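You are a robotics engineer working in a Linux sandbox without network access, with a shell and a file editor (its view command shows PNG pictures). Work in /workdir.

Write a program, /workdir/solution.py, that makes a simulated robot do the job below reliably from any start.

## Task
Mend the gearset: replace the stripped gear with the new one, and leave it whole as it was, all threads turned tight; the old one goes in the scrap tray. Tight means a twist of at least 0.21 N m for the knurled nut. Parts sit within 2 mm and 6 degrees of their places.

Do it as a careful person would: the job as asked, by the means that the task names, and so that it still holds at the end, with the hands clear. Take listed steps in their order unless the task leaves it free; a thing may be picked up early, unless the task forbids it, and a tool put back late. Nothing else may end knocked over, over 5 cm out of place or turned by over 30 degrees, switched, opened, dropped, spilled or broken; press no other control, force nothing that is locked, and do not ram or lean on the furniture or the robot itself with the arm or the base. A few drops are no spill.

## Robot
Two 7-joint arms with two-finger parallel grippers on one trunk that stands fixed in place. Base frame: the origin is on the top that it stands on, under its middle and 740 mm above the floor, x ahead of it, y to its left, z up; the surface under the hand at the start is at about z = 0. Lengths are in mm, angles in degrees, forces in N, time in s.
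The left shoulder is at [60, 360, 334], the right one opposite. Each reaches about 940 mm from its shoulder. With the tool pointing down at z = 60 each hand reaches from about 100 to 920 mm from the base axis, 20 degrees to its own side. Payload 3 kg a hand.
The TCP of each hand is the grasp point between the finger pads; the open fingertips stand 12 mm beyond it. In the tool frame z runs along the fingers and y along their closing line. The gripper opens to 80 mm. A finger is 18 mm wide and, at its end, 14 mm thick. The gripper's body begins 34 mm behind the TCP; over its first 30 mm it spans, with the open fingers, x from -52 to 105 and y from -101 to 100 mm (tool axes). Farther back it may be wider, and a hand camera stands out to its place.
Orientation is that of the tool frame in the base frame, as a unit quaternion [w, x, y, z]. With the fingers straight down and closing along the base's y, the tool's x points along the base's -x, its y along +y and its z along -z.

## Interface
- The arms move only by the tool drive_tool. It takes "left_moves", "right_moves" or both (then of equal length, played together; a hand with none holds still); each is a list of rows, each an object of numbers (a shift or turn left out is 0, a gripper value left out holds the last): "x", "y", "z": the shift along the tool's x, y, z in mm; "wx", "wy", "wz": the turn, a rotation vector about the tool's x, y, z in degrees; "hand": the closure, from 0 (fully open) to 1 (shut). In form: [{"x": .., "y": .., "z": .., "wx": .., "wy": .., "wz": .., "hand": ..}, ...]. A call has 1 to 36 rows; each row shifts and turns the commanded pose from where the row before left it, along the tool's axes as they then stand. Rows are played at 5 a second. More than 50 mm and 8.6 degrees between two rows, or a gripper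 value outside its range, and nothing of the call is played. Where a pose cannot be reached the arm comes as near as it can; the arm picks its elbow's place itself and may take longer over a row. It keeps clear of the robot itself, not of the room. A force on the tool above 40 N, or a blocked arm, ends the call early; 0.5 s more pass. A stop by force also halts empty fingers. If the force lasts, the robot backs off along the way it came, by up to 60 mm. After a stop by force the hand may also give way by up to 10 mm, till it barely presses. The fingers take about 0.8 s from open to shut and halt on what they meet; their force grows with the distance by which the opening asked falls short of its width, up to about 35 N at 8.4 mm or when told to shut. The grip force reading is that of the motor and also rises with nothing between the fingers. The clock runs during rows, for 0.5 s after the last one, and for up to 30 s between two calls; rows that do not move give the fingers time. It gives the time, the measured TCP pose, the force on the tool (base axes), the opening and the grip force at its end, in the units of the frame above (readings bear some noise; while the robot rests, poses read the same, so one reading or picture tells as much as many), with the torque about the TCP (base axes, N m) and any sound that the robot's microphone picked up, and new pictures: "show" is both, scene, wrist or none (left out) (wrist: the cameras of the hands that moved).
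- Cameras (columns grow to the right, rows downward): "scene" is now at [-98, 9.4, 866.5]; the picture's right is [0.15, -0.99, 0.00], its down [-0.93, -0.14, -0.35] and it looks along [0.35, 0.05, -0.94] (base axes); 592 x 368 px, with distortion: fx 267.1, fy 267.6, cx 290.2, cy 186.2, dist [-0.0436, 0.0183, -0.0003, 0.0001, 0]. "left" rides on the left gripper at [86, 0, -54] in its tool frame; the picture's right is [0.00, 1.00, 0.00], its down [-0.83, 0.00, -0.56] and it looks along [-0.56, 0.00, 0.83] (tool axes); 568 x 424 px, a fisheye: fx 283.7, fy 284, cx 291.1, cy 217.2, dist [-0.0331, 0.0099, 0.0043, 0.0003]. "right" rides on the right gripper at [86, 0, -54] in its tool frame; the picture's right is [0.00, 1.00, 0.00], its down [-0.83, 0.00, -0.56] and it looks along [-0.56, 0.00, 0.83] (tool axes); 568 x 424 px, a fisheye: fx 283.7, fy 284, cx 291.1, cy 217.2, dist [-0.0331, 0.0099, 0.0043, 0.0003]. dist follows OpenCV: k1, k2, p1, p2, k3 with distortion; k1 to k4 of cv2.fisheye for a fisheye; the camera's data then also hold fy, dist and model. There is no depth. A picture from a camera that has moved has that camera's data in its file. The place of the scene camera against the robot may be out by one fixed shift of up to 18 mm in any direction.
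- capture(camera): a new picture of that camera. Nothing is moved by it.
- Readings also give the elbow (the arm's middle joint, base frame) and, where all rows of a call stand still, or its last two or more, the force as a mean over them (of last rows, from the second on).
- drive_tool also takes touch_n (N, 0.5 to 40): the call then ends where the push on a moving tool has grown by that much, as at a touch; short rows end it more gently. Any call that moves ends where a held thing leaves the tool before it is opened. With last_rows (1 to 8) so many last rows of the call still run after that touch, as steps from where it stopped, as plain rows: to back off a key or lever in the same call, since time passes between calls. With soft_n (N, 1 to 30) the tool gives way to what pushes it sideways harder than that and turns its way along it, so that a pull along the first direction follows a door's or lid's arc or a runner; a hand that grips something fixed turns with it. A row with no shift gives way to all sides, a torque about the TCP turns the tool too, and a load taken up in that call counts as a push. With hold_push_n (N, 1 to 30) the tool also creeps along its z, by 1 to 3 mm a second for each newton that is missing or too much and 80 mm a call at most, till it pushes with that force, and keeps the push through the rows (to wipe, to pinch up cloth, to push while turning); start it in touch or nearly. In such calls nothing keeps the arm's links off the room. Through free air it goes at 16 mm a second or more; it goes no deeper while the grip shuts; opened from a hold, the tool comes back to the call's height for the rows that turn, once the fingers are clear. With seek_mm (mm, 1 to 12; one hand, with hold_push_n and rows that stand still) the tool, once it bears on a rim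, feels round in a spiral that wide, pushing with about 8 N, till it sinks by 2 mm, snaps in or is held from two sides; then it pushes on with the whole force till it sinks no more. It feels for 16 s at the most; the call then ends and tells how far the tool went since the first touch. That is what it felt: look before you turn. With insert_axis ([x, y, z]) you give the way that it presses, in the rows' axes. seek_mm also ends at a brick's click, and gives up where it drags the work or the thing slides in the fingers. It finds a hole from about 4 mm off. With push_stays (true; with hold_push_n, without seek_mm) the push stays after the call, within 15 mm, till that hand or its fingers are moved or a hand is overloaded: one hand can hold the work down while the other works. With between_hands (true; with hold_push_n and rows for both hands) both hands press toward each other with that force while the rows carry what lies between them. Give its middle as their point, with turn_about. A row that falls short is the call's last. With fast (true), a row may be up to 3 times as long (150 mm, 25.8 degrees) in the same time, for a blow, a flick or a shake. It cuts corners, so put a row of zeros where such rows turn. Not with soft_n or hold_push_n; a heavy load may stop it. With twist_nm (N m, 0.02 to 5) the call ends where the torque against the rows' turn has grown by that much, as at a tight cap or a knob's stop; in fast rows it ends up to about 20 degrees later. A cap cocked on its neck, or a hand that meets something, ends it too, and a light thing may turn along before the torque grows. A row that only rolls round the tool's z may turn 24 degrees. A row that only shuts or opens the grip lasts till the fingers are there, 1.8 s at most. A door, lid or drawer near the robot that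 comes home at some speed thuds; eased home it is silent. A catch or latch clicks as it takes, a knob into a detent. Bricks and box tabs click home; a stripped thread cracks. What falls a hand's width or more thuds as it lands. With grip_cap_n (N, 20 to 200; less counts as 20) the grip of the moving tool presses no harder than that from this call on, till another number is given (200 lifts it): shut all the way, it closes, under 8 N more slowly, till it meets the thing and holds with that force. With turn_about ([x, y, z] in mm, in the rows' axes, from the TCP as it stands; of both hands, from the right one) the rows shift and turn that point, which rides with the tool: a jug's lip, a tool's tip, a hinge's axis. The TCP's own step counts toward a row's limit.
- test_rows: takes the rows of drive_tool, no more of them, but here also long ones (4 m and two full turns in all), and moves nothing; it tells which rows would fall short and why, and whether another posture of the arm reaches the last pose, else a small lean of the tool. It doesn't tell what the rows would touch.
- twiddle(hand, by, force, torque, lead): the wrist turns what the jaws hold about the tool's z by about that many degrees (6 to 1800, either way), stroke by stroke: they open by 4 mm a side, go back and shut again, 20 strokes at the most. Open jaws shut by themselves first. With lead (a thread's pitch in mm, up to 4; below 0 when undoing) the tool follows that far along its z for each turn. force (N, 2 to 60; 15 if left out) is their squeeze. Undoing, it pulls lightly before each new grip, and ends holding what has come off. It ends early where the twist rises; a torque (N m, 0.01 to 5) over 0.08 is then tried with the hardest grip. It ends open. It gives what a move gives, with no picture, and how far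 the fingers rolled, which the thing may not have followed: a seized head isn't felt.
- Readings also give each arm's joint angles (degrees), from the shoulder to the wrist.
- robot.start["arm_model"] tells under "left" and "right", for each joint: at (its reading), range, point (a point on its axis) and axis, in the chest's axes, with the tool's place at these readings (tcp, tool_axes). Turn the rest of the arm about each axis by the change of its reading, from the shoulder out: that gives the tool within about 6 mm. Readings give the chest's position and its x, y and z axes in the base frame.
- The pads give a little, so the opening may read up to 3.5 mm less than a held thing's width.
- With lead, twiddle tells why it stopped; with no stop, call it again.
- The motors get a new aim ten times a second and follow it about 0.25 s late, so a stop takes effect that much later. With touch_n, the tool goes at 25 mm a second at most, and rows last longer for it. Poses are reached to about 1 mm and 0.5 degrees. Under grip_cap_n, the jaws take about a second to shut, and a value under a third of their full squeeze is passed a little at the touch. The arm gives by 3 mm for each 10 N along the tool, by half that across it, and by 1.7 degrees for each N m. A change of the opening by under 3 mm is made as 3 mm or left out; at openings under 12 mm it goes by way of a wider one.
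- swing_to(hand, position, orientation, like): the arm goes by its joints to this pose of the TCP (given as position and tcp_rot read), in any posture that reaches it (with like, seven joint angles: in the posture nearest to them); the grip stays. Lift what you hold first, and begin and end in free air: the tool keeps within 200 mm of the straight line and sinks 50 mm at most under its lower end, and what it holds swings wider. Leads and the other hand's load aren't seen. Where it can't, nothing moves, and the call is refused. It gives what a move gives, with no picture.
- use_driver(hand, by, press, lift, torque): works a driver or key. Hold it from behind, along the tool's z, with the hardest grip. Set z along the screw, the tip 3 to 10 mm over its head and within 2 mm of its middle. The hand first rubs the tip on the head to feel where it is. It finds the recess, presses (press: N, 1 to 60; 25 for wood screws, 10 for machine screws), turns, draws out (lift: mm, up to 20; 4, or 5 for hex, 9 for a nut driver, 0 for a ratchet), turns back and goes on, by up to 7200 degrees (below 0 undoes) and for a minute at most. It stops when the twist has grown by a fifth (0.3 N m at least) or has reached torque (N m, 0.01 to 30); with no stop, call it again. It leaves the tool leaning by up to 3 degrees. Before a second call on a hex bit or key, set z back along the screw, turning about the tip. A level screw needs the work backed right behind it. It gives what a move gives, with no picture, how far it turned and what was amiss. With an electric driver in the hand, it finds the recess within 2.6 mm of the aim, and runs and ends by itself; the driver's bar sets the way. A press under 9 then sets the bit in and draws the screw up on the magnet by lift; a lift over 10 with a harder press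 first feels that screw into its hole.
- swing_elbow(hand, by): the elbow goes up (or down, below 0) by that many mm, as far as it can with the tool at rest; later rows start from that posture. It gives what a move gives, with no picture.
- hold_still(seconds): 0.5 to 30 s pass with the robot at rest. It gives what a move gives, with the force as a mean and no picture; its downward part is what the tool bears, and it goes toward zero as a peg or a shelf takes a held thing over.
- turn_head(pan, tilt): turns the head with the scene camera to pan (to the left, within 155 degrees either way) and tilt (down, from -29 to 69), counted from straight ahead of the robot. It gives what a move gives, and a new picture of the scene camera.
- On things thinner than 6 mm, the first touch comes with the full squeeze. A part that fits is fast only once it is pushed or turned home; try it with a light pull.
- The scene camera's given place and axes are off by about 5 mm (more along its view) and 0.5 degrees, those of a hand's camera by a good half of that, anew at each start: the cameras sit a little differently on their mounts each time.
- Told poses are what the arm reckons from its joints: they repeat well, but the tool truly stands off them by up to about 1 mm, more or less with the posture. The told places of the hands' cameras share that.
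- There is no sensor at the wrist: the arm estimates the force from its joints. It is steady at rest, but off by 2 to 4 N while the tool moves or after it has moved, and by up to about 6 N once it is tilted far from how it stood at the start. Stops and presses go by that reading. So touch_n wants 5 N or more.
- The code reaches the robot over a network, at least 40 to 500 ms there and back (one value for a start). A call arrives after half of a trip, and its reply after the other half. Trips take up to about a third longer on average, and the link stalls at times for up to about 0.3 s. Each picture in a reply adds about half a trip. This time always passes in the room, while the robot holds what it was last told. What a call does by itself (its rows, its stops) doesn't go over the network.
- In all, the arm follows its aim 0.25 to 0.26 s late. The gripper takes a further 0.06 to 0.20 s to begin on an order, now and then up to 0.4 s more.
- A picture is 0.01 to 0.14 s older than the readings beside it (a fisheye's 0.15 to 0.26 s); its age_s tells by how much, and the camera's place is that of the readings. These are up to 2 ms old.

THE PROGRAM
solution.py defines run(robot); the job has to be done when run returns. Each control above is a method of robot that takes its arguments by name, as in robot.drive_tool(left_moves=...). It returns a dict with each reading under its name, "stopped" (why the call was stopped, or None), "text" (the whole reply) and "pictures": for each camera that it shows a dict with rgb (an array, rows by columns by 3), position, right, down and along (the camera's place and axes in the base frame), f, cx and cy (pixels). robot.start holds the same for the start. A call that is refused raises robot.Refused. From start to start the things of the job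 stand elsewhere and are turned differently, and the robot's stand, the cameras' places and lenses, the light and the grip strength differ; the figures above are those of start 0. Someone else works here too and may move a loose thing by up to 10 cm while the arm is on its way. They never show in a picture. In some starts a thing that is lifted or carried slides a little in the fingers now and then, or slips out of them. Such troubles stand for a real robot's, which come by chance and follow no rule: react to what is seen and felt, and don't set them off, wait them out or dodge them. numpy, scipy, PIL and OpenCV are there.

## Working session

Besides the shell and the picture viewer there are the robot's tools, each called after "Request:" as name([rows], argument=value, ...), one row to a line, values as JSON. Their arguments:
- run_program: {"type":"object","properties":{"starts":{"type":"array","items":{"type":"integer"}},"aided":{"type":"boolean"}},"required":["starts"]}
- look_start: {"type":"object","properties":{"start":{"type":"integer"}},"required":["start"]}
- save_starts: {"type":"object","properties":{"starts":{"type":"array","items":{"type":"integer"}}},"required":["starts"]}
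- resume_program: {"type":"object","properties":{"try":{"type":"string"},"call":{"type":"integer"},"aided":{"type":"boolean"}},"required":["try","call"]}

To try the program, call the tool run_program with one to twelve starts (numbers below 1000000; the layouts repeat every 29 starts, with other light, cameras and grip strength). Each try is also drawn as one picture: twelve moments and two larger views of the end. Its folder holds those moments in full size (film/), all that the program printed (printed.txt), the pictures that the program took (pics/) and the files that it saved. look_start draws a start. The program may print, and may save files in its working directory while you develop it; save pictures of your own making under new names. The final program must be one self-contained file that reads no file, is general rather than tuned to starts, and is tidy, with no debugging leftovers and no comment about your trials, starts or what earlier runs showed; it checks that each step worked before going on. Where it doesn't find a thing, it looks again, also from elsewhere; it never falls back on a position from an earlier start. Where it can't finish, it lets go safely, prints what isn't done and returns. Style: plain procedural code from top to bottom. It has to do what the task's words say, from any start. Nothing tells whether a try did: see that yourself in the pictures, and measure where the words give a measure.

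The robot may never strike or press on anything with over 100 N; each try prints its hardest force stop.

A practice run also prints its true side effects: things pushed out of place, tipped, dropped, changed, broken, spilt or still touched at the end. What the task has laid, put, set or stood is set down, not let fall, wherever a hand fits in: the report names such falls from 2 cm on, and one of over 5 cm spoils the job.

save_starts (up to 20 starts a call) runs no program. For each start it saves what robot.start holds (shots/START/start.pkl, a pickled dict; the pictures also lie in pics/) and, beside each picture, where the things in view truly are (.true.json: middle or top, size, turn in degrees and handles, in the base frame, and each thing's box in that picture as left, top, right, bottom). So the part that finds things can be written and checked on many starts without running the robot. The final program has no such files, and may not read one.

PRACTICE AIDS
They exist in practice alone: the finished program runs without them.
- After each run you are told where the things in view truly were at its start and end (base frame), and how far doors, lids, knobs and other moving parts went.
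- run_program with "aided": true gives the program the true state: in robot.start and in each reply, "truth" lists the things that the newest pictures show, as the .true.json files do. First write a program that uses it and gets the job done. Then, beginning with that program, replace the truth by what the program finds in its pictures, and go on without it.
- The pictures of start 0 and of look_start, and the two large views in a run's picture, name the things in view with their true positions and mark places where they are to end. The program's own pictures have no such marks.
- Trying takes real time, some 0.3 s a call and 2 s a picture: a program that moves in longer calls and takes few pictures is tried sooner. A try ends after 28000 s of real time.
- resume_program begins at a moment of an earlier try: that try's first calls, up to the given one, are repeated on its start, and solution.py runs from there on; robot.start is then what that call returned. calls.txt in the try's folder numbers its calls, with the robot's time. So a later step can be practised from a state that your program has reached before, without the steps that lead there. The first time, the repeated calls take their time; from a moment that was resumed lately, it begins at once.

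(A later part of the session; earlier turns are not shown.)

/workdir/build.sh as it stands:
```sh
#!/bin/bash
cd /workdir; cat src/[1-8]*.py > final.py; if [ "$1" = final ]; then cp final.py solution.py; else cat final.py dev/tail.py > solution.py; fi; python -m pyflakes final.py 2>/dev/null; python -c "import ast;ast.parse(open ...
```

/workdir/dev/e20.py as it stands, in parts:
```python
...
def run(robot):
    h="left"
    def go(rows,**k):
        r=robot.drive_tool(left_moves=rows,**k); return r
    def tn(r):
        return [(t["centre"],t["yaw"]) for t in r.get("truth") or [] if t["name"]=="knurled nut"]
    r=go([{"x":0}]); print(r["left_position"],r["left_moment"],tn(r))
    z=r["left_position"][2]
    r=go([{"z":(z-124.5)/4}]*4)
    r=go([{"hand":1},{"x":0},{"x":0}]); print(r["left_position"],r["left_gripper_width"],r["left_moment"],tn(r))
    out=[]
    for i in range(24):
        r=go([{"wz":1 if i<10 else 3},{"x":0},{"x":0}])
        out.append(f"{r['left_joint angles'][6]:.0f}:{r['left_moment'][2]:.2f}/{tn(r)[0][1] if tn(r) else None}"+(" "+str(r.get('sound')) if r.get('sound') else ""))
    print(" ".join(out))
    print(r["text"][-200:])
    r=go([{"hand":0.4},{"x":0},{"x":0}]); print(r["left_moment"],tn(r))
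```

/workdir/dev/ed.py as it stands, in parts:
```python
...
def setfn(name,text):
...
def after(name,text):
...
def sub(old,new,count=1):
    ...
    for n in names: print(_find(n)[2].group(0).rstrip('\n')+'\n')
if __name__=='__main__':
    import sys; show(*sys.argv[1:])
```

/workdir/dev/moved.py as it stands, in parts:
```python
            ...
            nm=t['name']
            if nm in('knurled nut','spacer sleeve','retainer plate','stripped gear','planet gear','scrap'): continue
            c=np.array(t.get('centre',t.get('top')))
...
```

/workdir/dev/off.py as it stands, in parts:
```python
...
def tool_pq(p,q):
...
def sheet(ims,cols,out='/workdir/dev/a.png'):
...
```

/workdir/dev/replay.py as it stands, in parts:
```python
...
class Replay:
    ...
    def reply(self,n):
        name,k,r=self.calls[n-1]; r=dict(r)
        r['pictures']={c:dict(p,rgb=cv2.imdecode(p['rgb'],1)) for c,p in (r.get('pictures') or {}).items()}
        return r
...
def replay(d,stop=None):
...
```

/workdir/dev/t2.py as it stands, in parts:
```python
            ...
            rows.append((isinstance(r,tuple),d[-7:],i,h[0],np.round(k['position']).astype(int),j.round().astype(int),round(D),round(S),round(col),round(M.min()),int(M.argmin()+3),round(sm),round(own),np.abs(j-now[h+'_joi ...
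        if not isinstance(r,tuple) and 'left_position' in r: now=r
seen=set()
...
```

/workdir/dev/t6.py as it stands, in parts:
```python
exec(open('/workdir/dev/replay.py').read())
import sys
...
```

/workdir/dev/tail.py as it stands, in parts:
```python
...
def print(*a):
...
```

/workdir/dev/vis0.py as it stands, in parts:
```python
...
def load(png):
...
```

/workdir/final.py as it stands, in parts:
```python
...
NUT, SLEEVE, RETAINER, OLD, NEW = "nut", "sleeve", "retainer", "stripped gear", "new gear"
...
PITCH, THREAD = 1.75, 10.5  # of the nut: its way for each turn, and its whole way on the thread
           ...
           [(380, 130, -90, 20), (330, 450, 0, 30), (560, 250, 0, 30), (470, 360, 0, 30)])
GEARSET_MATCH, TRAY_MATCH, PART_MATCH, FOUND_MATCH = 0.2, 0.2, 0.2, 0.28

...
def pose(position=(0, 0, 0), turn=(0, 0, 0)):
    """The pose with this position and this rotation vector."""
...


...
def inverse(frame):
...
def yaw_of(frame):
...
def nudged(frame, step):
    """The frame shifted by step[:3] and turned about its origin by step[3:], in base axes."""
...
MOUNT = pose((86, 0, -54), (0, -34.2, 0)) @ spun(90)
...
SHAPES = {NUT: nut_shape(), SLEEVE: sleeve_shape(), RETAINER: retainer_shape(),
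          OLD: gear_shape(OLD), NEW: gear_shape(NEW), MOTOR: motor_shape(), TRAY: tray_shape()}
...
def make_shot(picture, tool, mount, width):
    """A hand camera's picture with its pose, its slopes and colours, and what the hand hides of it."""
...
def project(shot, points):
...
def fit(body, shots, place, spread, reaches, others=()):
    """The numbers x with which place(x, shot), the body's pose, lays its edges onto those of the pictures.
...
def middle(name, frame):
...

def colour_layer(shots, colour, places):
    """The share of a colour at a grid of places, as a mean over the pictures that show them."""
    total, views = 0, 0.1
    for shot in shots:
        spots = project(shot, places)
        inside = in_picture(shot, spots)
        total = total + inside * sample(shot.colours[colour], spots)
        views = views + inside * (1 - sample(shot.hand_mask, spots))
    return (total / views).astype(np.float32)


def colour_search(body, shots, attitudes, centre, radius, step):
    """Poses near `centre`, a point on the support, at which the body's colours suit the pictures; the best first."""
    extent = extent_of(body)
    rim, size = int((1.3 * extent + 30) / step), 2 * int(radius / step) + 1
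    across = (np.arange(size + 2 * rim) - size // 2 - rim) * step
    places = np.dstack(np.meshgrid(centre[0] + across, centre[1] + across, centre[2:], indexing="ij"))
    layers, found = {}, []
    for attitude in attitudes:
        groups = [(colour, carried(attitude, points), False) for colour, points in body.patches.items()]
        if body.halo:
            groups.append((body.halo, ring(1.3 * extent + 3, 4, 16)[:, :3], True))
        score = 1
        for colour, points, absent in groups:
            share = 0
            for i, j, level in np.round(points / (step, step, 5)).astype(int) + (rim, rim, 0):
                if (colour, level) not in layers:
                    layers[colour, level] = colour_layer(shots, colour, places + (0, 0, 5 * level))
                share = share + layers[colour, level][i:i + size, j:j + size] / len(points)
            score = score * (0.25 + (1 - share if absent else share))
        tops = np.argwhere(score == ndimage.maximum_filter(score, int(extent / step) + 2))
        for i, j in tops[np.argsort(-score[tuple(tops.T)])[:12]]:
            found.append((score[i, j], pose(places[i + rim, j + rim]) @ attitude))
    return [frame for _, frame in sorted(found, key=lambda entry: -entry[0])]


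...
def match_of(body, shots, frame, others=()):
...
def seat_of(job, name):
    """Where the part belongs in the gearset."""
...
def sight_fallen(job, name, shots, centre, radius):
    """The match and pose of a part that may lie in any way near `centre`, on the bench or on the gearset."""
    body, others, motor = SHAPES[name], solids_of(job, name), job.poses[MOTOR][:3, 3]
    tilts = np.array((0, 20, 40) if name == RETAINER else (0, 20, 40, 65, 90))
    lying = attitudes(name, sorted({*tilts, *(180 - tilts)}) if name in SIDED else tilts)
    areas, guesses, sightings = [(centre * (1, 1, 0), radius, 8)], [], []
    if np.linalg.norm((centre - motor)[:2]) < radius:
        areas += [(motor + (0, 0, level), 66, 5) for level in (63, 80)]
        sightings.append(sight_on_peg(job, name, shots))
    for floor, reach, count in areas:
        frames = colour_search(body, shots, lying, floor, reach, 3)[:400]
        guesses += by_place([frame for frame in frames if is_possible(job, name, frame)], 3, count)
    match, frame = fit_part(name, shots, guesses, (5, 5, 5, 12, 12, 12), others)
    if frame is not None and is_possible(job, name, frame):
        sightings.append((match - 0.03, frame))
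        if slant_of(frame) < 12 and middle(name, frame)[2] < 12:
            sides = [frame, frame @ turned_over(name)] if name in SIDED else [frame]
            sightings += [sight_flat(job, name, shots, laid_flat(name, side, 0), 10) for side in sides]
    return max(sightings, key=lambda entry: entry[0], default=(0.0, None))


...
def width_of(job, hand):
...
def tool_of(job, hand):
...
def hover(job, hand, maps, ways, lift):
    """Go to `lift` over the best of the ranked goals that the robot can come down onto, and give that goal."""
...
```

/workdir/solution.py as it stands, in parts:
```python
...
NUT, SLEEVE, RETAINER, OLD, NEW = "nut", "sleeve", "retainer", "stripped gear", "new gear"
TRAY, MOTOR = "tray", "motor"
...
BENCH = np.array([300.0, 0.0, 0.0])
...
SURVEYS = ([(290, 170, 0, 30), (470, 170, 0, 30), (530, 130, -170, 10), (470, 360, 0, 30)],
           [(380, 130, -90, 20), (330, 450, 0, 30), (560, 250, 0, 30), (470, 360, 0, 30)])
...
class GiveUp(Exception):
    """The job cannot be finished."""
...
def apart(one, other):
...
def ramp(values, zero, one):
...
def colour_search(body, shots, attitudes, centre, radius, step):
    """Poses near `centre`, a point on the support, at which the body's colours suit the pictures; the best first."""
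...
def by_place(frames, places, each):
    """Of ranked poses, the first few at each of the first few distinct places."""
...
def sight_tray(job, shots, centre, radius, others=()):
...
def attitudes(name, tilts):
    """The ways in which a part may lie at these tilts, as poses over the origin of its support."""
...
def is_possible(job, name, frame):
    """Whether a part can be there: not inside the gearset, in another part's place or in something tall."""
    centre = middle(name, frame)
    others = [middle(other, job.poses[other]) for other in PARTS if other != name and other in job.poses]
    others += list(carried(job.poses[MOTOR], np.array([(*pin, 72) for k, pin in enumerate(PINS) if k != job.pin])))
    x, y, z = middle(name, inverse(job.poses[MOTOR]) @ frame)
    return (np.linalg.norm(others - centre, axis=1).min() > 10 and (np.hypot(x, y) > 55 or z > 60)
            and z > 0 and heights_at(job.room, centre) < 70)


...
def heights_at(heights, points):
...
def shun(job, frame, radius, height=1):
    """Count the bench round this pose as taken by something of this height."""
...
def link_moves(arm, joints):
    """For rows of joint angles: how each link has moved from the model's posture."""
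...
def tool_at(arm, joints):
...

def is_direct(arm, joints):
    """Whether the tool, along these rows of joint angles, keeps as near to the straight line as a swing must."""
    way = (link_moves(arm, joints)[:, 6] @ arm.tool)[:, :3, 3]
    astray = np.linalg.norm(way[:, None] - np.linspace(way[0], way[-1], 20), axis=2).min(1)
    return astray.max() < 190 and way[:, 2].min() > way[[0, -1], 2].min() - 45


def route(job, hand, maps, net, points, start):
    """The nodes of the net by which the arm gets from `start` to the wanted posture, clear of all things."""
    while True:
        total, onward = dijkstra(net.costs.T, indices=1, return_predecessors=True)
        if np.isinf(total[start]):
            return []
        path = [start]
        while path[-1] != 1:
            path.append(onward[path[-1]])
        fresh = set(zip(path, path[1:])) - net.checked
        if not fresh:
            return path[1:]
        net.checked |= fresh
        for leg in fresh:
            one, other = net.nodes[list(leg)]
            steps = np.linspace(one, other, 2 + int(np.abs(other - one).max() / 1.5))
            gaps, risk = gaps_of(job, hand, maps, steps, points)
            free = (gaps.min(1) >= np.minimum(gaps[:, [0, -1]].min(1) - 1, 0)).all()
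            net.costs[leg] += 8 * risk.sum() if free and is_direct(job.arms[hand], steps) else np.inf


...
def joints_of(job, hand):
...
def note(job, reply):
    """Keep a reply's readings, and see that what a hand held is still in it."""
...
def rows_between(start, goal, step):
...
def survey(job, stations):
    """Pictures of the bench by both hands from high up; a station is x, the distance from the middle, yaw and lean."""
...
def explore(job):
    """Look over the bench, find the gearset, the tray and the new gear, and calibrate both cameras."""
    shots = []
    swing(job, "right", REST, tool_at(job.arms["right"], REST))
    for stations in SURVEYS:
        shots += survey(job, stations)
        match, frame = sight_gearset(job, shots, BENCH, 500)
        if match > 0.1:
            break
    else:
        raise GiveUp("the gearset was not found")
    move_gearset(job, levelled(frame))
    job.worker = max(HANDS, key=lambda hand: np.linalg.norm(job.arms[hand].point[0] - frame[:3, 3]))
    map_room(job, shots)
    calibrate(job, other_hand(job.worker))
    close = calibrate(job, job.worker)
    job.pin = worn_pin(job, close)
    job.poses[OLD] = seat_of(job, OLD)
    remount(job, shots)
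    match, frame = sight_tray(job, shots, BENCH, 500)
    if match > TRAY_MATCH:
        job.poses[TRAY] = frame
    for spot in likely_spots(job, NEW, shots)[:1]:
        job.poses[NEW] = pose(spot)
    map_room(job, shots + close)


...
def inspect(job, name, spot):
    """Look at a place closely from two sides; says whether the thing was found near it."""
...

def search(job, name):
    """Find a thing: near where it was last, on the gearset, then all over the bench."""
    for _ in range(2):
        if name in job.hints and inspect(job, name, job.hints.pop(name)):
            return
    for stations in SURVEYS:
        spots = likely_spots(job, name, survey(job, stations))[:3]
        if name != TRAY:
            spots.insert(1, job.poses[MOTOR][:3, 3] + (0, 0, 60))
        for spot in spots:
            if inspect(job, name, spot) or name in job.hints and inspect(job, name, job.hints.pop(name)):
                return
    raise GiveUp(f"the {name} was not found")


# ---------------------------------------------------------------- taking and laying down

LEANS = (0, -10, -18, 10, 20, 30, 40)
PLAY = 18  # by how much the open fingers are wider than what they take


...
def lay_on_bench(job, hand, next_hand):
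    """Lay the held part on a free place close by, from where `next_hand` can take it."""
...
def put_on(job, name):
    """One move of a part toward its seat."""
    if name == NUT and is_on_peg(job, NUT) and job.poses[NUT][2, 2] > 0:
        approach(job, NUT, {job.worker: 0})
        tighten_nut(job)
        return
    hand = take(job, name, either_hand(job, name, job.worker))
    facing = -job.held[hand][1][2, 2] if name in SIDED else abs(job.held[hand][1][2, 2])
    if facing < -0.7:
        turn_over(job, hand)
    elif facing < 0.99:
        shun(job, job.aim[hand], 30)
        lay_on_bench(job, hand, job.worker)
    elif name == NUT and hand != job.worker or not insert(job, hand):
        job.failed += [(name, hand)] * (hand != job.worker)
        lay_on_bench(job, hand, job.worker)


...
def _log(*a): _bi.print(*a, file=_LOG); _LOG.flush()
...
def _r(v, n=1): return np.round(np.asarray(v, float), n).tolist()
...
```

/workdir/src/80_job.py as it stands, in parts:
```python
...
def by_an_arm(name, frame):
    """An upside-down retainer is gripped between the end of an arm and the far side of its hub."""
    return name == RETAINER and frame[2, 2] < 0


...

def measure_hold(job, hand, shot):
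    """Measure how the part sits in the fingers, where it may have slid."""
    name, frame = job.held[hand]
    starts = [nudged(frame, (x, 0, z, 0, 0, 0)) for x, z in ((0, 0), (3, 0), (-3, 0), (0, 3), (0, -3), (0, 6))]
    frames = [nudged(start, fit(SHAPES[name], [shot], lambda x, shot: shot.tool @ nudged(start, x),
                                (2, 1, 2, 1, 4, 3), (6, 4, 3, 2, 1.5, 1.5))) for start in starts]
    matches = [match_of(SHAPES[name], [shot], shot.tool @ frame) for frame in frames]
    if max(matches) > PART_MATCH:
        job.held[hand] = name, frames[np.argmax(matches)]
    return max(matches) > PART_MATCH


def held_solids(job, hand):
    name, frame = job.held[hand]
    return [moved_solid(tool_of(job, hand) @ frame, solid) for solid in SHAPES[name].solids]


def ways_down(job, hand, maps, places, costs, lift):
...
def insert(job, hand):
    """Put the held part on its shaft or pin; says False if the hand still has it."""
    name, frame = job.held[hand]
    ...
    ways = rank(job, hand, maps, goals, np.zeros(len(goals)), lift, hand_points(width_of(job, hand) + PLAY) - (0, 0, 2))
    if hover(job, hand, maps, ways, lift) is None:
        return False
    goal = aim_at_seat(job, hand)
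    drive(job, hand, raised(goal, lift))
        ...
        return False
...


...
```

```bash
cd /workdir && cat > /tmp/t8.py <<'EOF'
exec(open('/workdir/dev/replay.py').read())
R=Replay('020_start62')
for n in (250,253,254,255):
    r=R.reply(n); T=tool_pq(r['left_position'],r['left_tcp_rot']); print(n,yaw_of(T).round(1),r['left_elbow'],r['text'][:0], r['left_moment'])
print(R.reply(254)['text'][:900]); print(R.reply(255)['stopped'])
ims=[R.reply(n)['pictures']['left']['rgb'][:,:,::-1] for n in (250,257)]
sheet(ims,2)
EOF
python /tmp/t8.py
cat > /tmp/t9.py <<'EOF'
exec(open('/workdir/dev/replay.py').read())
cases=[]; _mh=measure_hold
def measure_hold(job,hand,shot):
    name,frame=job.held[hand]; tr=[t for t in job.now.get('truth',[]) if t['name'] in ({'nut':'knurled nut','sleeve':'spacer sleeve','retainer':'retainer plate'}.get(name,name),)]
    ok=_mh(job,hand,shot); cases.append(dict(run=d,name=name,prior=frame,old=job.held[hand][1],pic=shot.lens,tool=shot.tool,mount=job.mounts[hand],w=width_of(job,hand),truth=tr)); return ok
_sh=slide_home
def slide_home(job,hand,goal):
    r=_sh(job,hand,goal); cases[-1]['end']=tool_of(job,hand); cases[-1]['seat']=seat_of(job,job.held[hand][0]); return r
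for d in sys.argv[2:]: replay(d)
pickle.dump(cases,open(f'/workdir/dev/holds{sys.argv[1]}.pkl','wb'))
EOF
(OMP_NUM_THREADS=1 python /tmp/t9.py a 020_start13 020_start41 020_start58 020_start59 020_start60 020_start61 > /tmp/a.log 2>&1 &) ; OMP_NUM_THREADS=1 python /tmp/t9.py b 020_start62 020_start63 020_start64 020_start65 020_start66 > /tmp/b.log 2>&1; sleep 45; cat /tmp/a.log /tmp/b.log; ls -la dev/holds*
```

```text
250 8.0 [127.8, 414.0, 649.0]  [0.14, -0.11, 0.0]
253 7.0 [108.8, 322.1, 655.0]  [0.06, -0.21, -0.03]
254 7.0 [82.0, 278.0, 649.0]  [0.07, -0.13, -0.03]
255 7.2 [84.0, 280.0, 650.2]  [0.0, 0.05, -0.08]
time_s: 478.6
left_position: [158.5, 60.2, 76.7]
left_tcp_rot: [-0.002, 0.998, 0.061, -0.008]
left_contact_force: [0.4, 1.5, -0.6]
left_mean force: [-0.82, 0.7, 3.34]
left_moment: [0.07, -0.13, -0.03]
left_gripper_width: 50.6
left_grasp_force: 36.3
left_joint angles: [121.0, 0.6, -47.7, 170.1, 7.0, 10.1, -106.6]
left_elbow: [82.0, 278.0, 649.0]
right_position: [489.9, -376.0, 401.3]
right_tcp_rot: [-0.224, -0.045, 0.96, 0.161]
right_contact_force: [-0.2, -0.7, -0.9]
right_mean force: [-0.1, 0.69, -0.89]
right_moment: [0.08, -0.01, -0.16]
right_gripper_width: 79.9
right_grasp_force: 0.1
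right_joint angles: [73.9, -20.3, -73.8, 111.9, -0.2, 100.1, 0.3]
right_elbow: [112.1, -466.9, 638.0]
left joints allow a turn about the tool's z of: [100.0, -260.0]
the left tool went since the first touch: [-2.7, 0.3, -21.9]
chest position: [0.0, -0.1, 334.0]
chest axes: [[1.0, 0.0, 0.0], [0.0, 1.0, 0.0]
stopped in row 1 (left hand): the force on the tool passed its limit at 60 N (the readings are from after the stop); the commanded pose is now the measured one
Setback: the new gear slipped from the fingers
Setback: the new gear is not where it was
Setback: the sleeve is not where it was
Setback: the sleeve is not where it was
-rw-r--r-- 1 agent agent 14481056 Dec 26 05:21 dev/holdsb.pkl
```

View /workdir/dev/a.png

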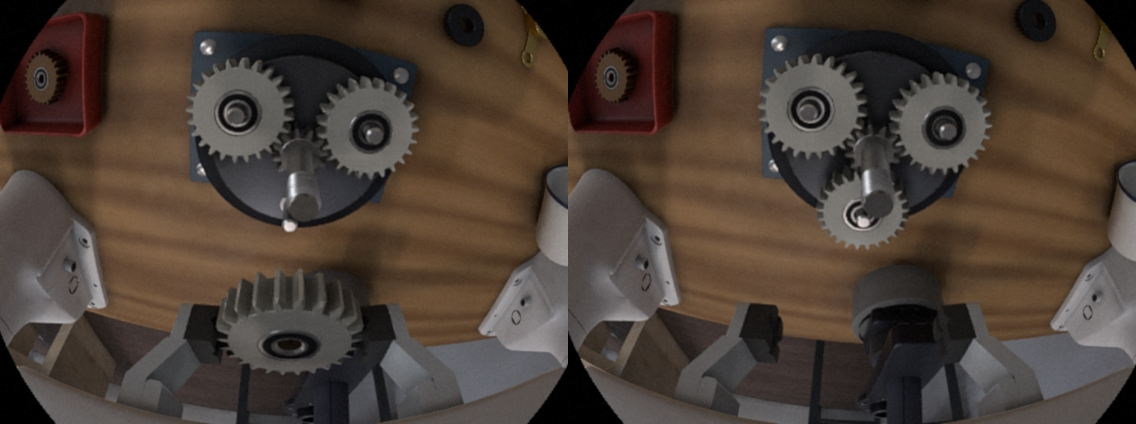

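```bash
cd /workdir && grep -h -E "rank (left|right) (24|3)->" runs/0{17,19,20}_*/log.txt | sed -E 's/.*rank (\w+) .* cost ([0-9]+) at (\[[^]]*\]) j=\[[^,]*,[^,]*,[^,]*, ([^,]*),.*/\1 \3 j4=\4 \2/' | awk '$NF>25' | sort | uniq | head -30; sleep 20; cat /tmp/a.log; ls dev/holds*
cat > /tmp/t10.py <<'EOF'
exec(open('/workdir/dev/off.py').read())
cases=sum([pickle.load(open(f,'rb')) for f in glob.glob('/workdir/dev/holds?.pkl')],[])
def variant(c,shot,spread,loose):
    name,frame=c['name'],c['prior']
    starts = [nudged(frame, (x, 0, z, 0, 0, 0)) for x, z in ((0, 0), (3, 0), (-3, 0), (0, 3), (0, -3), (0, 6))]
    frames = [nudged(start, fit(SHAPES[name], [shot], lambda x, shot: shot.tool @ nudged(start, x), spread, (6, 4, 3, 2, 1.5, 1.5))) for start in starts]
    m=[match_of(SHAPES[name], [shot], shot.tool @ f) for f in frames]; return max(m),frames[np.argmax(m)]
def los(c,f):
    f=f.copy(); sight=middle(c['name'],f)-c['mount'][:3,3]; e=(middle(c['name'],f)-middle(c['name'],c['prior']))[0]/sight[0]
    if abs(e)<0.045: f[:3,3]-=e*sight
    return f
for c in sorted(cases,key=lambda c:c['name']):
    if 'end' not in c: continue
    shot=make_shot(c['pic'],c['tool'],c['mount'],c['w'])
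    true=inverse(c['end'])@c['seat']; t=true[:3,3].copy(); t[2]-=THREAD*(c['name']==NUT)
    m,f=variant(c,shot,(2,1,2,0.1,0.1,3),0)
    g=los(c,f)
    print(c['run'][9:],c['name'][:3],'end',t.round(1),'prior',c['prior'][:3,3].round(1),'old',c['old'][:3,3].round(1),'tight %.2f'%m,f[:3,3].round(1),'los',g[:3,3].round(1), 'spin %.1f %.1f'%(yaw_of(inverse(c['prior'])@c['old']),yaw_of(inverse(c['prior'])@f)))
EOF
python /tmp/t10.py
```

```text
left [158.0, 60.0, 78.0] j4=169.0 58
left [159.0, 60.0, 78.0] j4=170.0 59
left [208.0, 60.0, 78.0] j4=168.0 37
left [209.0, 60.0, 78.0] j4=167.0 37
left [209.0, 60.0, 79.0] j4=168.0 36
dev/holdsa.pkl
dev/holdsb.pkl
13 new end [ 0.3 -0.1 12.9] prior [ 0.2  0.  13.5] old [-2.3 -0.1 14.8] tight 0.41 [-2.6 -0.1 14.9] los [ 0.2 -0.2 12.9] spin 0.5 0.3
41 new end [ 0.4 -0.5 14.9] prior [-0.1  0.  13.2] old [-1.   0.1 14.2] tight 0.52 [-2.2  0.2 14.8] los [-0.1  0.2 13.5] spin 0.7 -0.7
58 new end [-0.2  0.1 15.8] prior [-0.1 -0.  13.6] old [-0.2  0.  14.8] tight 0.37 [-1.   0.1 15.2] los [-0.1  0.1 14.5] spin -1.0 -0.8
59 new end [-0.5 -0.  13.7] prior [-0.7  0.  13.6] old [-0.7  0.  13.6] tight 0.16 [-1.3  0.1 14.5] los [-0.7  0.1 14. ] spin -0.0 0.6
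60 new end [ 0.6  0.3 12.8] prior [ 0.3  0.  13.2] old [-2.5  0.  14.9] tight 0.28 [-2.5 -0.  14.8] los [ 0.3  0.  12.9] spin 0.5 0.4
61 new end [-0.1  0.3 13.4] prior [-0.   0.  13.1] old [ 1.2  0.1 13.8] tight 0.30 [ 0.3  0.2 14. ] los [-0.   0.2 14.2] spin -0.0 1.5
62 new end [ 0.3  0.5 11.6] prior [ 0.1  0.  13.4] old [-2.7  0.1 14.6] tight 0.62 [-3.  -0.1 14.8] los [ 0.1 -0.  12.8] spin 0.7 0.3
63 new end [ 0.3  0.1 14.1] prior [-0.6 -0.  13.3] old [-1.7 -0.1 14.3] tight 0.36 [-1.7  0.1 14.3] los [-0.6  0.1 13.6] spin -0.6 -0.3
64 new end [-0.1 -0.1 13.5] prior [-0.  -0.  13.1] old [-1.2 -0.  14.1] tight 0.23 [-1.2 -0.  14.1] los [-0.  -0.  13.3] spin 0.5 0.0
65 new end [ 0.1 -0.2 14.8] prior [-0.3  0.  13.3] old [-0.5 -0.  14.2] tight 0.46 [-1.4  0.1 14.7] los [-0.3  0.1 13.9] spin -0.9 -0.9
66 new end [ 0.1  0.2 14.6] prior [ 0.1  0.  13.3] old [-0.1  0.2 14.1] tight 0.45 [-1.2  0.3 14.6] los [ 0.1  0.3 13.8] spin -1.1 0.5
13 nut end [-0.3  0.2 13.2] prior [-0.1  0.  12.6] old [-0.4 -0.  12.9] tight 0.54 [-0.  -0.1 12.7] los [-0.1 -0.1 12.8] spin 0.0 -0.0
41 nut end [ 0.9 -0.  13.2] prior [ 0.1 -0.  12.5] old [ 0.9 -0.  12.6] tight 0.48 [ 1.  -0.1 12.6] los [ 0.1 -0.1 13.3] spin 0.0 0.0
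58 nut end [-0.7 -0.4 13.9] prior [-0.9  0.  13.5] old [-0.8 -0.1 13.7] tight 0.56 [-0.3 -0.1 13.4] los [-0.9 -0.1 13.8] spin 0.0 -0.0
59 nut end [-0.2  0.  12.6] prior [-0.2  0.  12.8] old [-0.6  0.2 13.3] tight 0.46 [ 0.4  0.3 12.6] los [-0.2  0.3 13.1] spin -0.0 -0.0
60 nut end [-0.3  0.1 13.5] prior [-0.2  0.  12.7] old [-0.4  0.1 13.1] tight 0.47 [ 0.1  0.2 12.8] los [-0.2  0.2 13. ] spin -0.0 -0.0
61 nut end [-0.7 -0.1 17.4] prior [ 0.1  0.  13.1] old [-0.6  0.1 17.2] tight 0.61 [-0.5  0.1 17.2] los [ 0.1  0.2 16.8] spin -0.0 -0.0
62 nut end [-0.6  0.2 13.8] prior [ 0.  -0.  12.8] old [-0.6  0.  13.7] tight 0.63 [-0.2  0.  13.5] los [ 0.   0.  13.3] spin 0.0 -0.0
63 nut end [-0.5 -0.1 13.3] prior [-0.1  0.  12.9] old [-0.   0.  12.8] tight 0.49 [ 0.5  0.  12.4] los [-0.1  0.  12.9] spin -0.0 0.0
64 nut end [-0.3 -0.1 12.8] prior [ 0.2 -0.  12.6] old [-0.9  0.  13.1] tight 0.47 [-0.6  0.  12.9] los [ 0.2  0.1 12.4] spin -0.0 0.0
65 nut end [ 0.4 -0.3 12.1] prior [ 0.3 -0.  12.3] old [ 0.   0.  12.7] tight 0.57 [ 0.1  0.  12.6] los [ 0.3  0.  12.5] spin 0.0 0.0
66 nut end [ 0.1  0.2 13.2] prior [-0.2  0.  12.7] old [ 0.1  0.3 13. ] tight 0.52 [ 0.5  0.3 12.8] los [-0.2  0.3 13.3] spin 0.0 -0.0
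13 ret end [-0.7 -0.5 17.2] prior [-0.3  0.  17.2] old [-1.8 -0.  18.3] tight 0.61 [-2.   0.  18.3] los [-0.3 -0.  17. ] spin -0.2 -0.1
41 ret end [-0.4  0.1 16.9] prior [ 0.2  0.  17. ] old [-0.3 -0.  17.6] tight 0.62 [-0.2 -0.  17.6] los [ 0.2 -0.  17.3] spin 0.0 0.0
58 ret end [ 0.3 -0.4 16.1] prior [-0.1  0.  16.7] old [-1.1 -0.1 17.6] tight 0.52 [-0.3 -0.2 17.1] los [-0.1 -0.2 17. ] spin -0.5 -0.7
59 ret end [ 0.1  0.2 16.3] prior [-0.  -0.  16.8] old [-0.8  0.2 17.9] tight 0.51 [-0.9  0.1 17.9] los [-0.   0.1 17.2] spin -0.1 -0.4
60 ret end [ 0.2  0.1 16.4] prior [-0.3  0.  16.8] old [-0.7  0.1 17.9] tight 0.61 [-0.6  0.1 17.9] los [-0.3  0.1 17.6] spin 0.5 0.6
61 ret end [-0.1  0.4 16.7] prior [ 0.  -0.  17.3] old [-1.   0.1 17.9] tight 0.60 [-0.9  0.1 17.9] los [ 0.   0.2 17.2] spin 0.0 -0.1
62 ret end [ 0.7  0.6 15.6] prior [-0.2 -0.  16.4] old [-1.   0.1 17. ] tight 0.62 [-0.7  0.  16.9] los [-0.2  0.  16.5] spin 0.2 0.1
63 ret end [-0.7 -0.1 16.1] prior [-0.1 -0.  16.5] old [-1.   0.  17.2] tight 0.60 [-0.6  0.  17.1] los [-0.1  0.  16.7] spin 0.1 0.1
64 ret end [ 0.5  0.5 15.8] prior [ 0.  -0.  16.7] old [-1.8 -0.1 17.8] tight 0.59 [-2.1 -0.1 17.9] los [ 0.  -0.1 16.3] spin 0.1 0.1
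65 ret end [ 0.4  0.5 16.1] prior [ 0.  -0.  16.5] old [-1.9  0.  18.2] tight 0.55 [-1.5 -0.1 18. ] los [ 0.  -0.1 16.7] spin -0.3 -0.5
66 ret end [ 0.2  0.2 16.5] prior [-0. -0. 17.] old [ 0.1  0.2 17.4] tight 0.64 [-0.4  0.2 17.7] los [-0.   0.2 17.4] spin -0.2 -0.1
13 sle end [ 0.2 -0.1 12.9] prior [ 0.1  0.  12.6] old [-0.3  0.  13. ] tight 0.57 [-0.5  0.  13.1] los [ 0.1  0.  12.6] spin -0.0 0.0
41 sle end [-0.5  0.  13.4] prior [-0.2  0.  13.5] old [-1.   0.  13.9] tight 0.50 [-0.9  0.  14. ] los [-0.2  0.  13.5] spin -0.0 -0.0
58 sle end [-0.4 -0.2 14. ] prior [-0.3 -0.  13.7] old [-2.  -0.2 14.4] tight 0.46 [-0.9 -0.3 13.9] los [-0.3 -0.3 13.4] spin 0.0 0.0
59 sle end [ 0.1  0.1 13.2] prior [ 0.2  0.  13. ] old [-0.6  0.1 14.1] tight 0.51 [-0.7  0.1 14.1] los [ 0.2  0.1 13.5] spin 0.0 -0.0
60 sle end [-0.4 -0.5 13.1] prior [-0.  -0.  12.9] old [-1.1  0.1 14. ] tight 0.55 [-1.1  0.1 14. ] los [-0.   0.1 13.2] spin -0.0 0.0
61 sle end [ 1.2  0.  12.6] prior [-0.1  0.  13.4] old [-0.4  0.  13.8] tight 0.48 [-0.8  0.  14. ] los [-0.1  0.1 13.5] spin 0.0 0.0
62 sle end [ 0.5 -0.  13.7] prior [-0.   0.  13.7] old [-2.5 -0.  16.9] tight 0.20 [ 0.  -0.  13.8] los [-0.  -0.  13.8] spin 0.0 0.0
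63 sle end [-0.6  0.1 13.3] prior [-0.4  0.  13.7] old [-0.8  0.1 13.9] tight 0.57 [-0.6  0.1 13.8] los [-0.4  0.1 13.7] spin 0.0 -0.0
64 sle end [ 0.2 -0.2 14.1] prior [ 0.1  0.  13.6] old [-1.  -0.1 14.4] tight 0.56 [-1.1 -0.1 14.5] los [ 0.1 -0.1 13.6] spin -0.0 0.0
65 sle end [-0.2 -0.5 13.7] prior [-0.1 -0.  13.3] old [-1.6  0.1 14.5] tight 0.56 [-1.4  0.  14.5] los [-0.1  0.  13.5] spin 0.0 0.0
66 sle end [-0.4  0.3 13.5] prior [ 0.2 -0.  13.3] old [-0.2  0.2 13.7] tight 0.45 [ 0.2  0.2 13.4] los [ 0.2  0.2 13.4] spin -0.0 -0.0
```

```bash
cd /workdir && cat > /tmp/e3.py <<'EOF'
exec(open('dev/ed.py').read().split("if __name__")[0])
setfn('measure_hold','''
def measure_hold(job, hand, shot):
    """Measure how the part sits in the fingers, where it may have slid.

    Its distance from the camera is unsure, so a small shift across the fingers is put down to that.
    """
    name, known = job.held[hand]
    starts = [nudged(known, (x, 0, z, 0, 0, 0)) for x, z in ((0, 0), (3, 0), (-3, 0), (0, 3), (0, -3), (0, 6), (0, 9))]
    frames = [nudged(start, fit(SHAPES[name], [shot], lambda x, shot: shot.tool @ nudged(start, x),
                                (2, 1, 2, 0.1, 0.1, 3), (6, 4, 3, 2, 1.5, 1.5))) for start in starts]
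    matches = [match_of(SHAPES[name], [shot], shot.tool @ frame) for frame in frames]
    frame = frames[np.argmax(matches)]
    sight = middle(name, frame) - job.mounts[hand][:3, 3]
    excess = (frame - known)[0, 3] / sight[0]
    if max(matches) > HELD_MATCH:
        job.held[hand] = name, pose(-excess * sight) @ frame if abs(excess) < 0.045 else frame
''')
sub("GEARSET_MATCH, TRAY_MATCH, PART_MATCH, FOUND_MATCH = 0.2, 0.2, 0.2, 0.28","GEARSET_MATCH, TRAY_MATCH, PART_MATCH, HELD_MATCH, FOUND_MATCH = 0.2, 0.2, 0.2, 0.15, 0.28")
sub('''    if hover(job, hand, maps, ways, lift) is None:
        return False
    goal = aim_at_seat''','''    if hover(job, hand, maps, [way for way in ways if hand == job.worker or way[0] < 50], lift) is None:
        return False
    goal = aim_at_seat''')
EOF
python /tmp/e3.py; cat > /tmp/t8.py <<'EOF'
exec(open('/workdir/dev/replay.py').read())
R=Replay('020_start42'); ims=[]
for n in range(222,len(R.calls)+1):
    nm,k,r=R.calls[n-1]
    if isinstance(r,tuple) or not r.get('pictures'): continue
    r=R.reply(n)
    for h,p in r['pictures'].items():
        if h=='right' and abs(r['right_position'][2]-400)<5:
            sh=make_shot(p,tool_pq(r[h+'_position'],r[h+'_tcp_rot']),MOUNT,80); u=project(sh,np.array([[426,-637,25.]]))[0]
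            im=np.ascontiguousarray((255*(p['rgb']/255.)**.7).astype(np.uint8)[:,:,::-1]); cv2.circle(im,(int(u[0]),int(u[1])),22,(0,255,0),1); ims.append(cv2.resize(im,None,fx=.75,fy=.75)); print(n,r[h+'_position'],u)
sheet(ims,4)
EOF
python /tmp/t8.py
```

```text
246 [289.8, -170.0, 399.7] [ 78.61 286.18]
248 [469.5, -170.1, 399.7] [ 70.54 203.29]
250 [529.9, -129.9, 400.0] [501.33 244.91]
252 [469.7, -360.1, 399.6] [138.28 200.32]
309 [379.8, -130.4, 400.0] [309.98 398.01]
311 [330.0, -449.8, 399.8] [186.17 278.32]
313 [560.1, -249.9, 400.2] [ 97.97 157.58]
315 [469.8, -360.1, 399.9] [140.46 201.25]
```

View /workdir/dev/a.png

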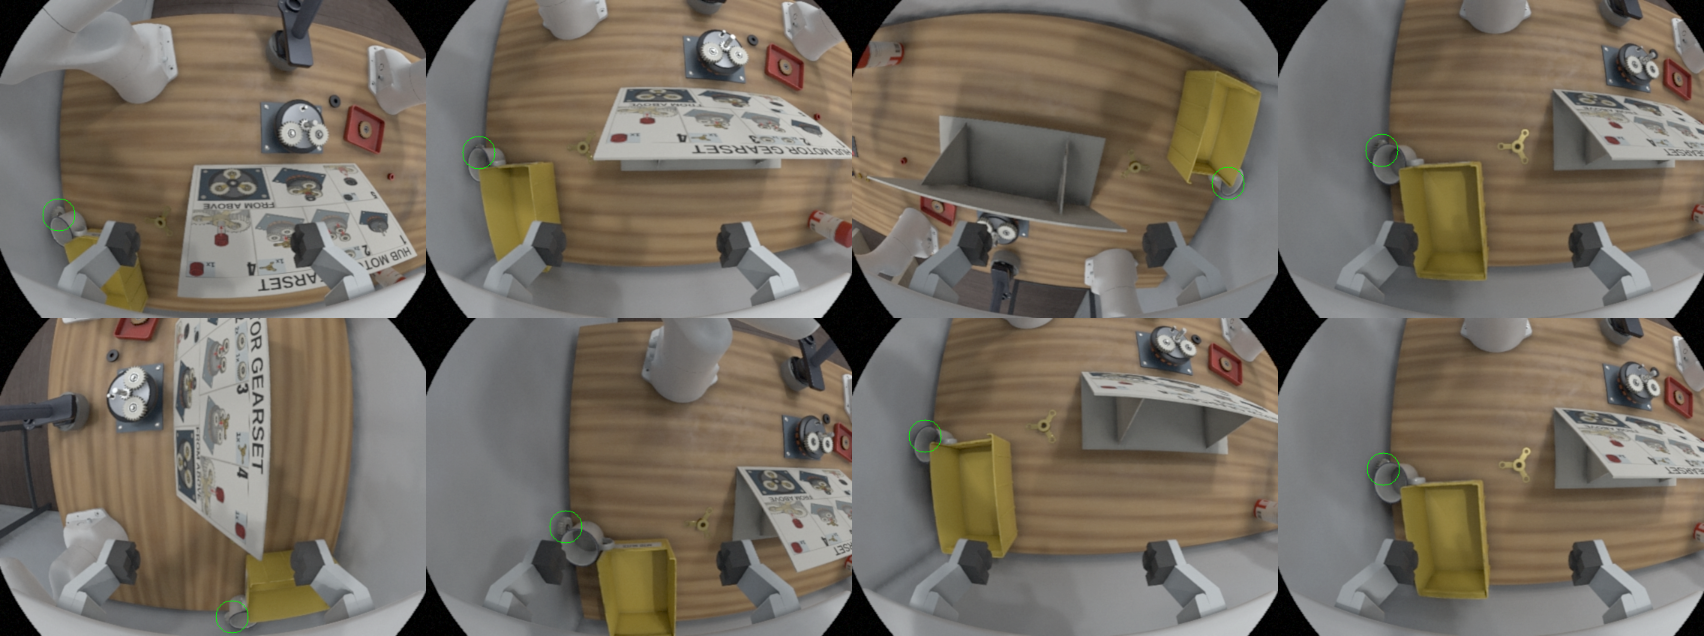

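```bash
cd /workdir && cat > /tmp/e4.py <<'EOF'
exec(open('dev/ed.py').read().split("if __name__")[0])
setfn('is_direct','''
def is_direct(way):
    """Whether a way of the tool keeps as near to the straight line as a swing must."""
    astray = np.linalg.norm(way[:, None] - np.linspace(way[0], way[-1], 20), axis=2).min(1)
    return astray.max() < 190 and way[:, 2].min() > way[[0, -1], 2].min() - 45
''')
sub('''            free = (gaps.min(1) >= np.minimum(gaps[:, [0, -1]].min(1) - 1, 0)).all()
            net.costs[leg] += 8 * risk.sum() if free and is_direct(job.arms[hand], steps) else np.inf
''','''            way = (link_moves(arm, steps)[:, 6] @ arm.tool)[:, :3, 3]
            free = is_direct(way) and (gaps.min(1) >= np.minimum(gaps[:, [0, -1]].min(1) - 1, 0)).all()
            lofty = ramp(way[:, 2], 120, 420) * (hand in job.held)
            net.costs[leg] += 8 * (risk + lofty).sum() if free else np.inf
''')
sub('''    """The nodes of the net by which the arm gets from `start` to the wanted posture, clear of all things."""
''','''    """The nodes by which the arm gets from `start` to the wanted posture, clear of all things and low if laden."""
    arm = job.arms[hand]
''')
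sub('''        shun(job, job.aim[hand], 30)
        lay_on_bench(job, hand, job.worker)
''','''        shun(job, job.aim[hand], 30)
        lay_on_bench(job, hand, job.worker if name == NUT or (name, hand) in job.failed else hand)
''')
setfn('likely_spots','''
def likely_spots(job, name, shots, tilt=0):
    """Places on the bench at which pictures from afar show the part's colour, the likeliest first."""
    frames = colour_search(SHAPES[name], shots, attitudes(name, [tilt]), BENCH, 700, 4)
    return [middle(name, frame) * (1, 1, 0) for frame in by_place(frames, 12, 1) if is_possible(job, name, frame)]
''')
setfn('search','''
def search(job, name):
    """Find a thing: near where it was last, on the gearset, then all over the bench."""
    for _ in range(2):
        if name in job.hints and inspect(job, name, job.hints.pop(name)):
            return
    for stations in SURVEYS:
        shots = survey(job, stations)
        if name == TRAY:
            spots = [sight_tray(job, shots, BENCH, 500)[1][:3, 3]]
        else:
            flat, on_edge = likely_spots(job, name, shots), likely_spots(job, name, shots, 90)
            spots = flat[:1] + [job.poses[MOTOR][:3, 3] + (0, 0, 60)] + on_edge[:1] + flat[1:3] + on_edge[1:3]
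        for number, spot in enumerate(spots):
            if any(np.linalg.norm(spot - earlier) < 40 for earlier in spots[:number]):
                continue
            if inspect(job, name, spot) or name in job.hints and inspect(job, name, job.hints.pop(name)):
                return
    raise GiveUp(f"the {name} was not found")
''')
sub("and z > 0 and heights_at(job.room, centre) < 70)","and z > 0 and centre[0] > -60 and heights_at(job.room, centre) < 70)")
EOF
python /tmp/e4.py
cat > dev/drops.py <<'EOF'


# ======== development only: drop what is carried, to practise the recovery
_swing = swing; _D = {"n": 0}
def swing(job, hand, joints, goal):
    if "rng" not in _D:
        _D["rng"] = np.random.default_rng(int(job.robot.start["pictures"]["left"]["rgb"].astype(np.int64).sum()) + _SALT)
        _D["at"] = set(_D["rng"].choice(10, _DROPS, replace=False).tolist())
    if hand in job.held and job.held[hand][1][2, 2] < 0:
        _D["n"] += 1
        if _D["n"] - 1 in _D["at"]:
            f = _D["rng"].uniform(0.0, 0.9); j0 = joints_of(job, hand); arm = job.arms[hand]
            mid = j0 + f * (joints - j0); _swing(job, hand, mid, tool_at(arm, mid))
            far = max(1.0, apart(job.aim[hand], goal)); nxt = tool_at(arm, mid + (joints - mid) * min(1, 90 / far))
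            rows = rows_between(job.aim[hand], nxt, 30); rows[0]["hand"] = float(1 - (width_of(job, hand) + 8) / 80)
            _log("## DROP", job.held[hand][0], _r(job.aim[hand][:3, 3], 0)); _SHORT.append("DROP " + job.held[hand][0])
            job.robot.drive_tool(**{hand + "_moves": rows + [{"x": 0}] * 2})
            note(job, job.robot.drive_tool(**{hand + "_moves": [{"hand": 1.0}]}))
    return _swing(job, hand, joints, goal)
EOF
cat > dev/bd.sh <<'EOF'
#!/bin/bash
cd /workdir; ./build.sh; (echo "_SALT, _DROPS = $1, $2"; cat dev/drops.py) >> solution.py
sed -i 's/_bi.print(" | ".join(_SHORT)\[-700:\]/_bi.print("|".join(s.replace("Setback: ","").replace("the ","").replace(" from fingers","") for s in _SHORT if "slipped" not in s)[-330:]/' solution.py
EOF
chmod +x dev/bd.sh; dev/bd.sh 1 3; python - <<'EOF'
exec(open('/workdir/dev/replay.py').read())
job=pickle.load(open('/workdir/dev/job_016_start13.pkl','rb'))
R=Replay('020_start42'); shots=[]
for n in range(230,256):
    nm,k,r=R.calls[n-1]
    if isinstance(r,tuple) or not r.get('pictures'): continue
    r=R.reply(n)
    for h,p in r['pictures'].items():
        if abs(r[h+'_position'][2]-400)<5: shots.append(make_shot(p,tool_pq(r[h+'_position'],r[h+'_tcp_rot']),MOUNT,80))
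print(len(shots))
for name in (NEW,RETAINER,NUT):
  for tilt in (0,90):
    t=time.time(); s=likely_spots(job,name,shots,tilt); print(name,tilt,round(time.time()-t,1),[x[:2].round().tolist() for x in s[:4]])
EOF
```

```text
1824 final.py
8
new gear 0 0.6 [[456.0, 168.0], [456.0, -192.0]]
new gear 90 1.4 []
retainer 0 0.8 [[420.0, -312.0], [204.0, 652.0]]
retainer 90 6.8 [[208.0, 632.0], [420.0, -300.0], [204.0, 588.0]]
nut 0 0.4 [[120.0, 132.0]]
nut 90 1.6 [[124.0, 124.0]]
```

```bash
cd /workdir && cat > /tmp/e5.py <<'EOF'
exec(open('dev/ed.py').read().split("if __name__")[0])
sub('''def colour_search(body, shots, attitudes, centre, radius, step):
    """Poses near `centre`, a point on the support, at which the body's colours suit the pictures; the best first."""
''','''def colour_search(body, shots, attitudes, centre, radius, step, room=None):
    """Poses near `centre`, a point on the support, at which the body's colours suit the pictures; the best first.

    With a map of the room, places where something tall stands are left out.
    """
''')
sub('''    layers, found = {}, []
''','''    allowed = 1 if room is None else is_open(room, places[rim:rim + size, rim:rim + size])
    layers, found = {}, []
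''')
sub('''        score = 1
        for colour, points, absent in groups:''','''        score = allowed
        for colour, points, absent in groups:''')
sub('''        tops = np.argwhere(score == ndimage.maximum_filter(score, int(extent / step) + 2))''',
'''        tops = np.argwhere((score > 0) & (score == ndimage.maximum_filter(score, int(extent / step) + 2)))''')
after('colour_layer','''
def is_open(room, places):
    """Whether these places are on the bench, with nothing tall on them."""
    return (places[..., 0] > -60) & (heights_at(room, places) < 70)
''')
sub("and z > 0 and centre[0] > -60 and heights_at(job.room, centre) < 70)","and z > 0 and is_open(job.room, centre))")
sub("attitudes(name, [tilt]), BENCH, 700, 4)","attitudes(name, [tilt]), BENCH, 700, 4, job.room)")
sub("colour_search(body, shots, lying, floor, reach, 3)[:400]","colour_search(body, shots, lying, floor, reach, 3, job.room)[:400]")
EOF
python /tmp/e5.py; dev/bd.sh 1 3; python - <<'EOF'
exec(open('/workdir/dev/replay.py').read())
job=pickle.load(open('/workdir/dev/job_016_start13.pkl','rb'))
R=Replay('020_start42'); shots=[]
for n in range(230,256):
    nm,k,r=R.calls[n-1]
    if isinstance(r,tuple) or not r.get('pictures'): continue
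    r=R.reply(n)
    for h,p in r['pictures'].items():
        if abs(r[h+'_position'][2]-400)<5: shots.append(make_shot(p,tool_pq(r[h+'_position'],r[h+'_tcp_rot']),MOUNT,80))
for name in (NEW,RETAINER,NUT,SLEEVE,OLD):
  for tilt in (0,90):
    t=time.time(); s=likely_spots(job,name,shots,tilt); print(name,tilt,round(time.time()-t,1),[x[:2].round().tolist() for x in s[:4]])
# explore must still find the new gear first
import glob
for d in ['020_start'+str(k) for k in (13,41,58,60,62,65)]:
    job=replay(d,stop=75); print(d,job.poses.get(NEW,np.eye(4))[:2,3], [t['centre'] for t in Replay(d).start['truth'] if t['name']=='new gear'])
EOF
```

```text
1833 final.py
new gear 0 0.6 [[456.0, 168.0], [456.0, -192.0], [296.0, 176.0], [364.0, 700.0]]
new gear 90 1.5 [[68.0, 272.0], [360.0, 700.0], [112.0, 308.0], [124.0, -316.0]]
retainer 0 0.8 [[420.0, -312.0], [452.0, -440.0], [204.0, 652.0], [700.0, -420.0]]
retainer 90 6.8 [[648.0, -376.0], [484.0, -384.0], [452.0, -432.0], [320.0, 700.0]]
nut 0 0.4 [[120.0, 132.0], [304.0, 656.0], [304.0, -212.0], [240.0, -56.0]]
nut 90 1.4 [[124.0, 124.0], [52.0, -4.0], [300.0, -196.0], [728.0, -364.0]]
sleeve 0 0.6 [[320.0, 348.0], [296.0, 680.0], [244.0, 268.0], [212.0, 160.0]]
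sleeve 90 0.8 [[320.0, 348.0], [296.0, 680.0], [244.0, 268.0], [212.0, 160.0]]
stripped gear 0 0.8 [[120.0, 132.0], [360.0, 656.0], [184.0, 228.0], [296.0, 648.0]]
stripped gear 90 2.0 [[124.0, 124.0], [436.0, 700.0], [192.0, 224.0], [364.0, 636.0]]
replay: end 75
020_start13 [ 36. -88.] [[39.0, -87.0, 7.0]]
replay: end 75
020_start41 [  44. -208.] [[45.0, -207.0, 7.0]]
replay: end 75
020_start58 [ 112. -168.] [[113.0, -166.0, 7.0]]
replay: end 75
020_start60 [ 80. -76.] [[81.0, -77.0, 7.0]]
replay: end 75
020_start62 [ 160. -116.] [[161.0, -116.0, 7.0]]
replay: end 75
020_start65 [ 324. -152.] [[326.0, -153.0, 7.0]]
```

```bash
cd /workdir && cat > /tmp/e6.py <<'EOF'
exec(open('dev/ed.py').read().split("if __name__")[0])
setfn('is_open','''
def openness(room, places):
    """How likely a part is to lie at these places: 1 on the bare bench, less near low things, 0 on tall ones."""
    heights = heights_at(room, places)
    return np.select([(places[..., 0] < -60) | (heights >= 70), heights > 0], [0, 0.7], 1)
''')
sub("is_open(room, places[","openness(room, places[")
sub("and is_open(job.room, centre))","and openness(job.room, centre) > 0)")
sub("    With a map of the room, places where something tall stands are left out.","    With a map of the room, open places come first.")
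EOF
python /tmp/e6.py; dev/bd.sh 1 3
```

```text
1834 final.py
```

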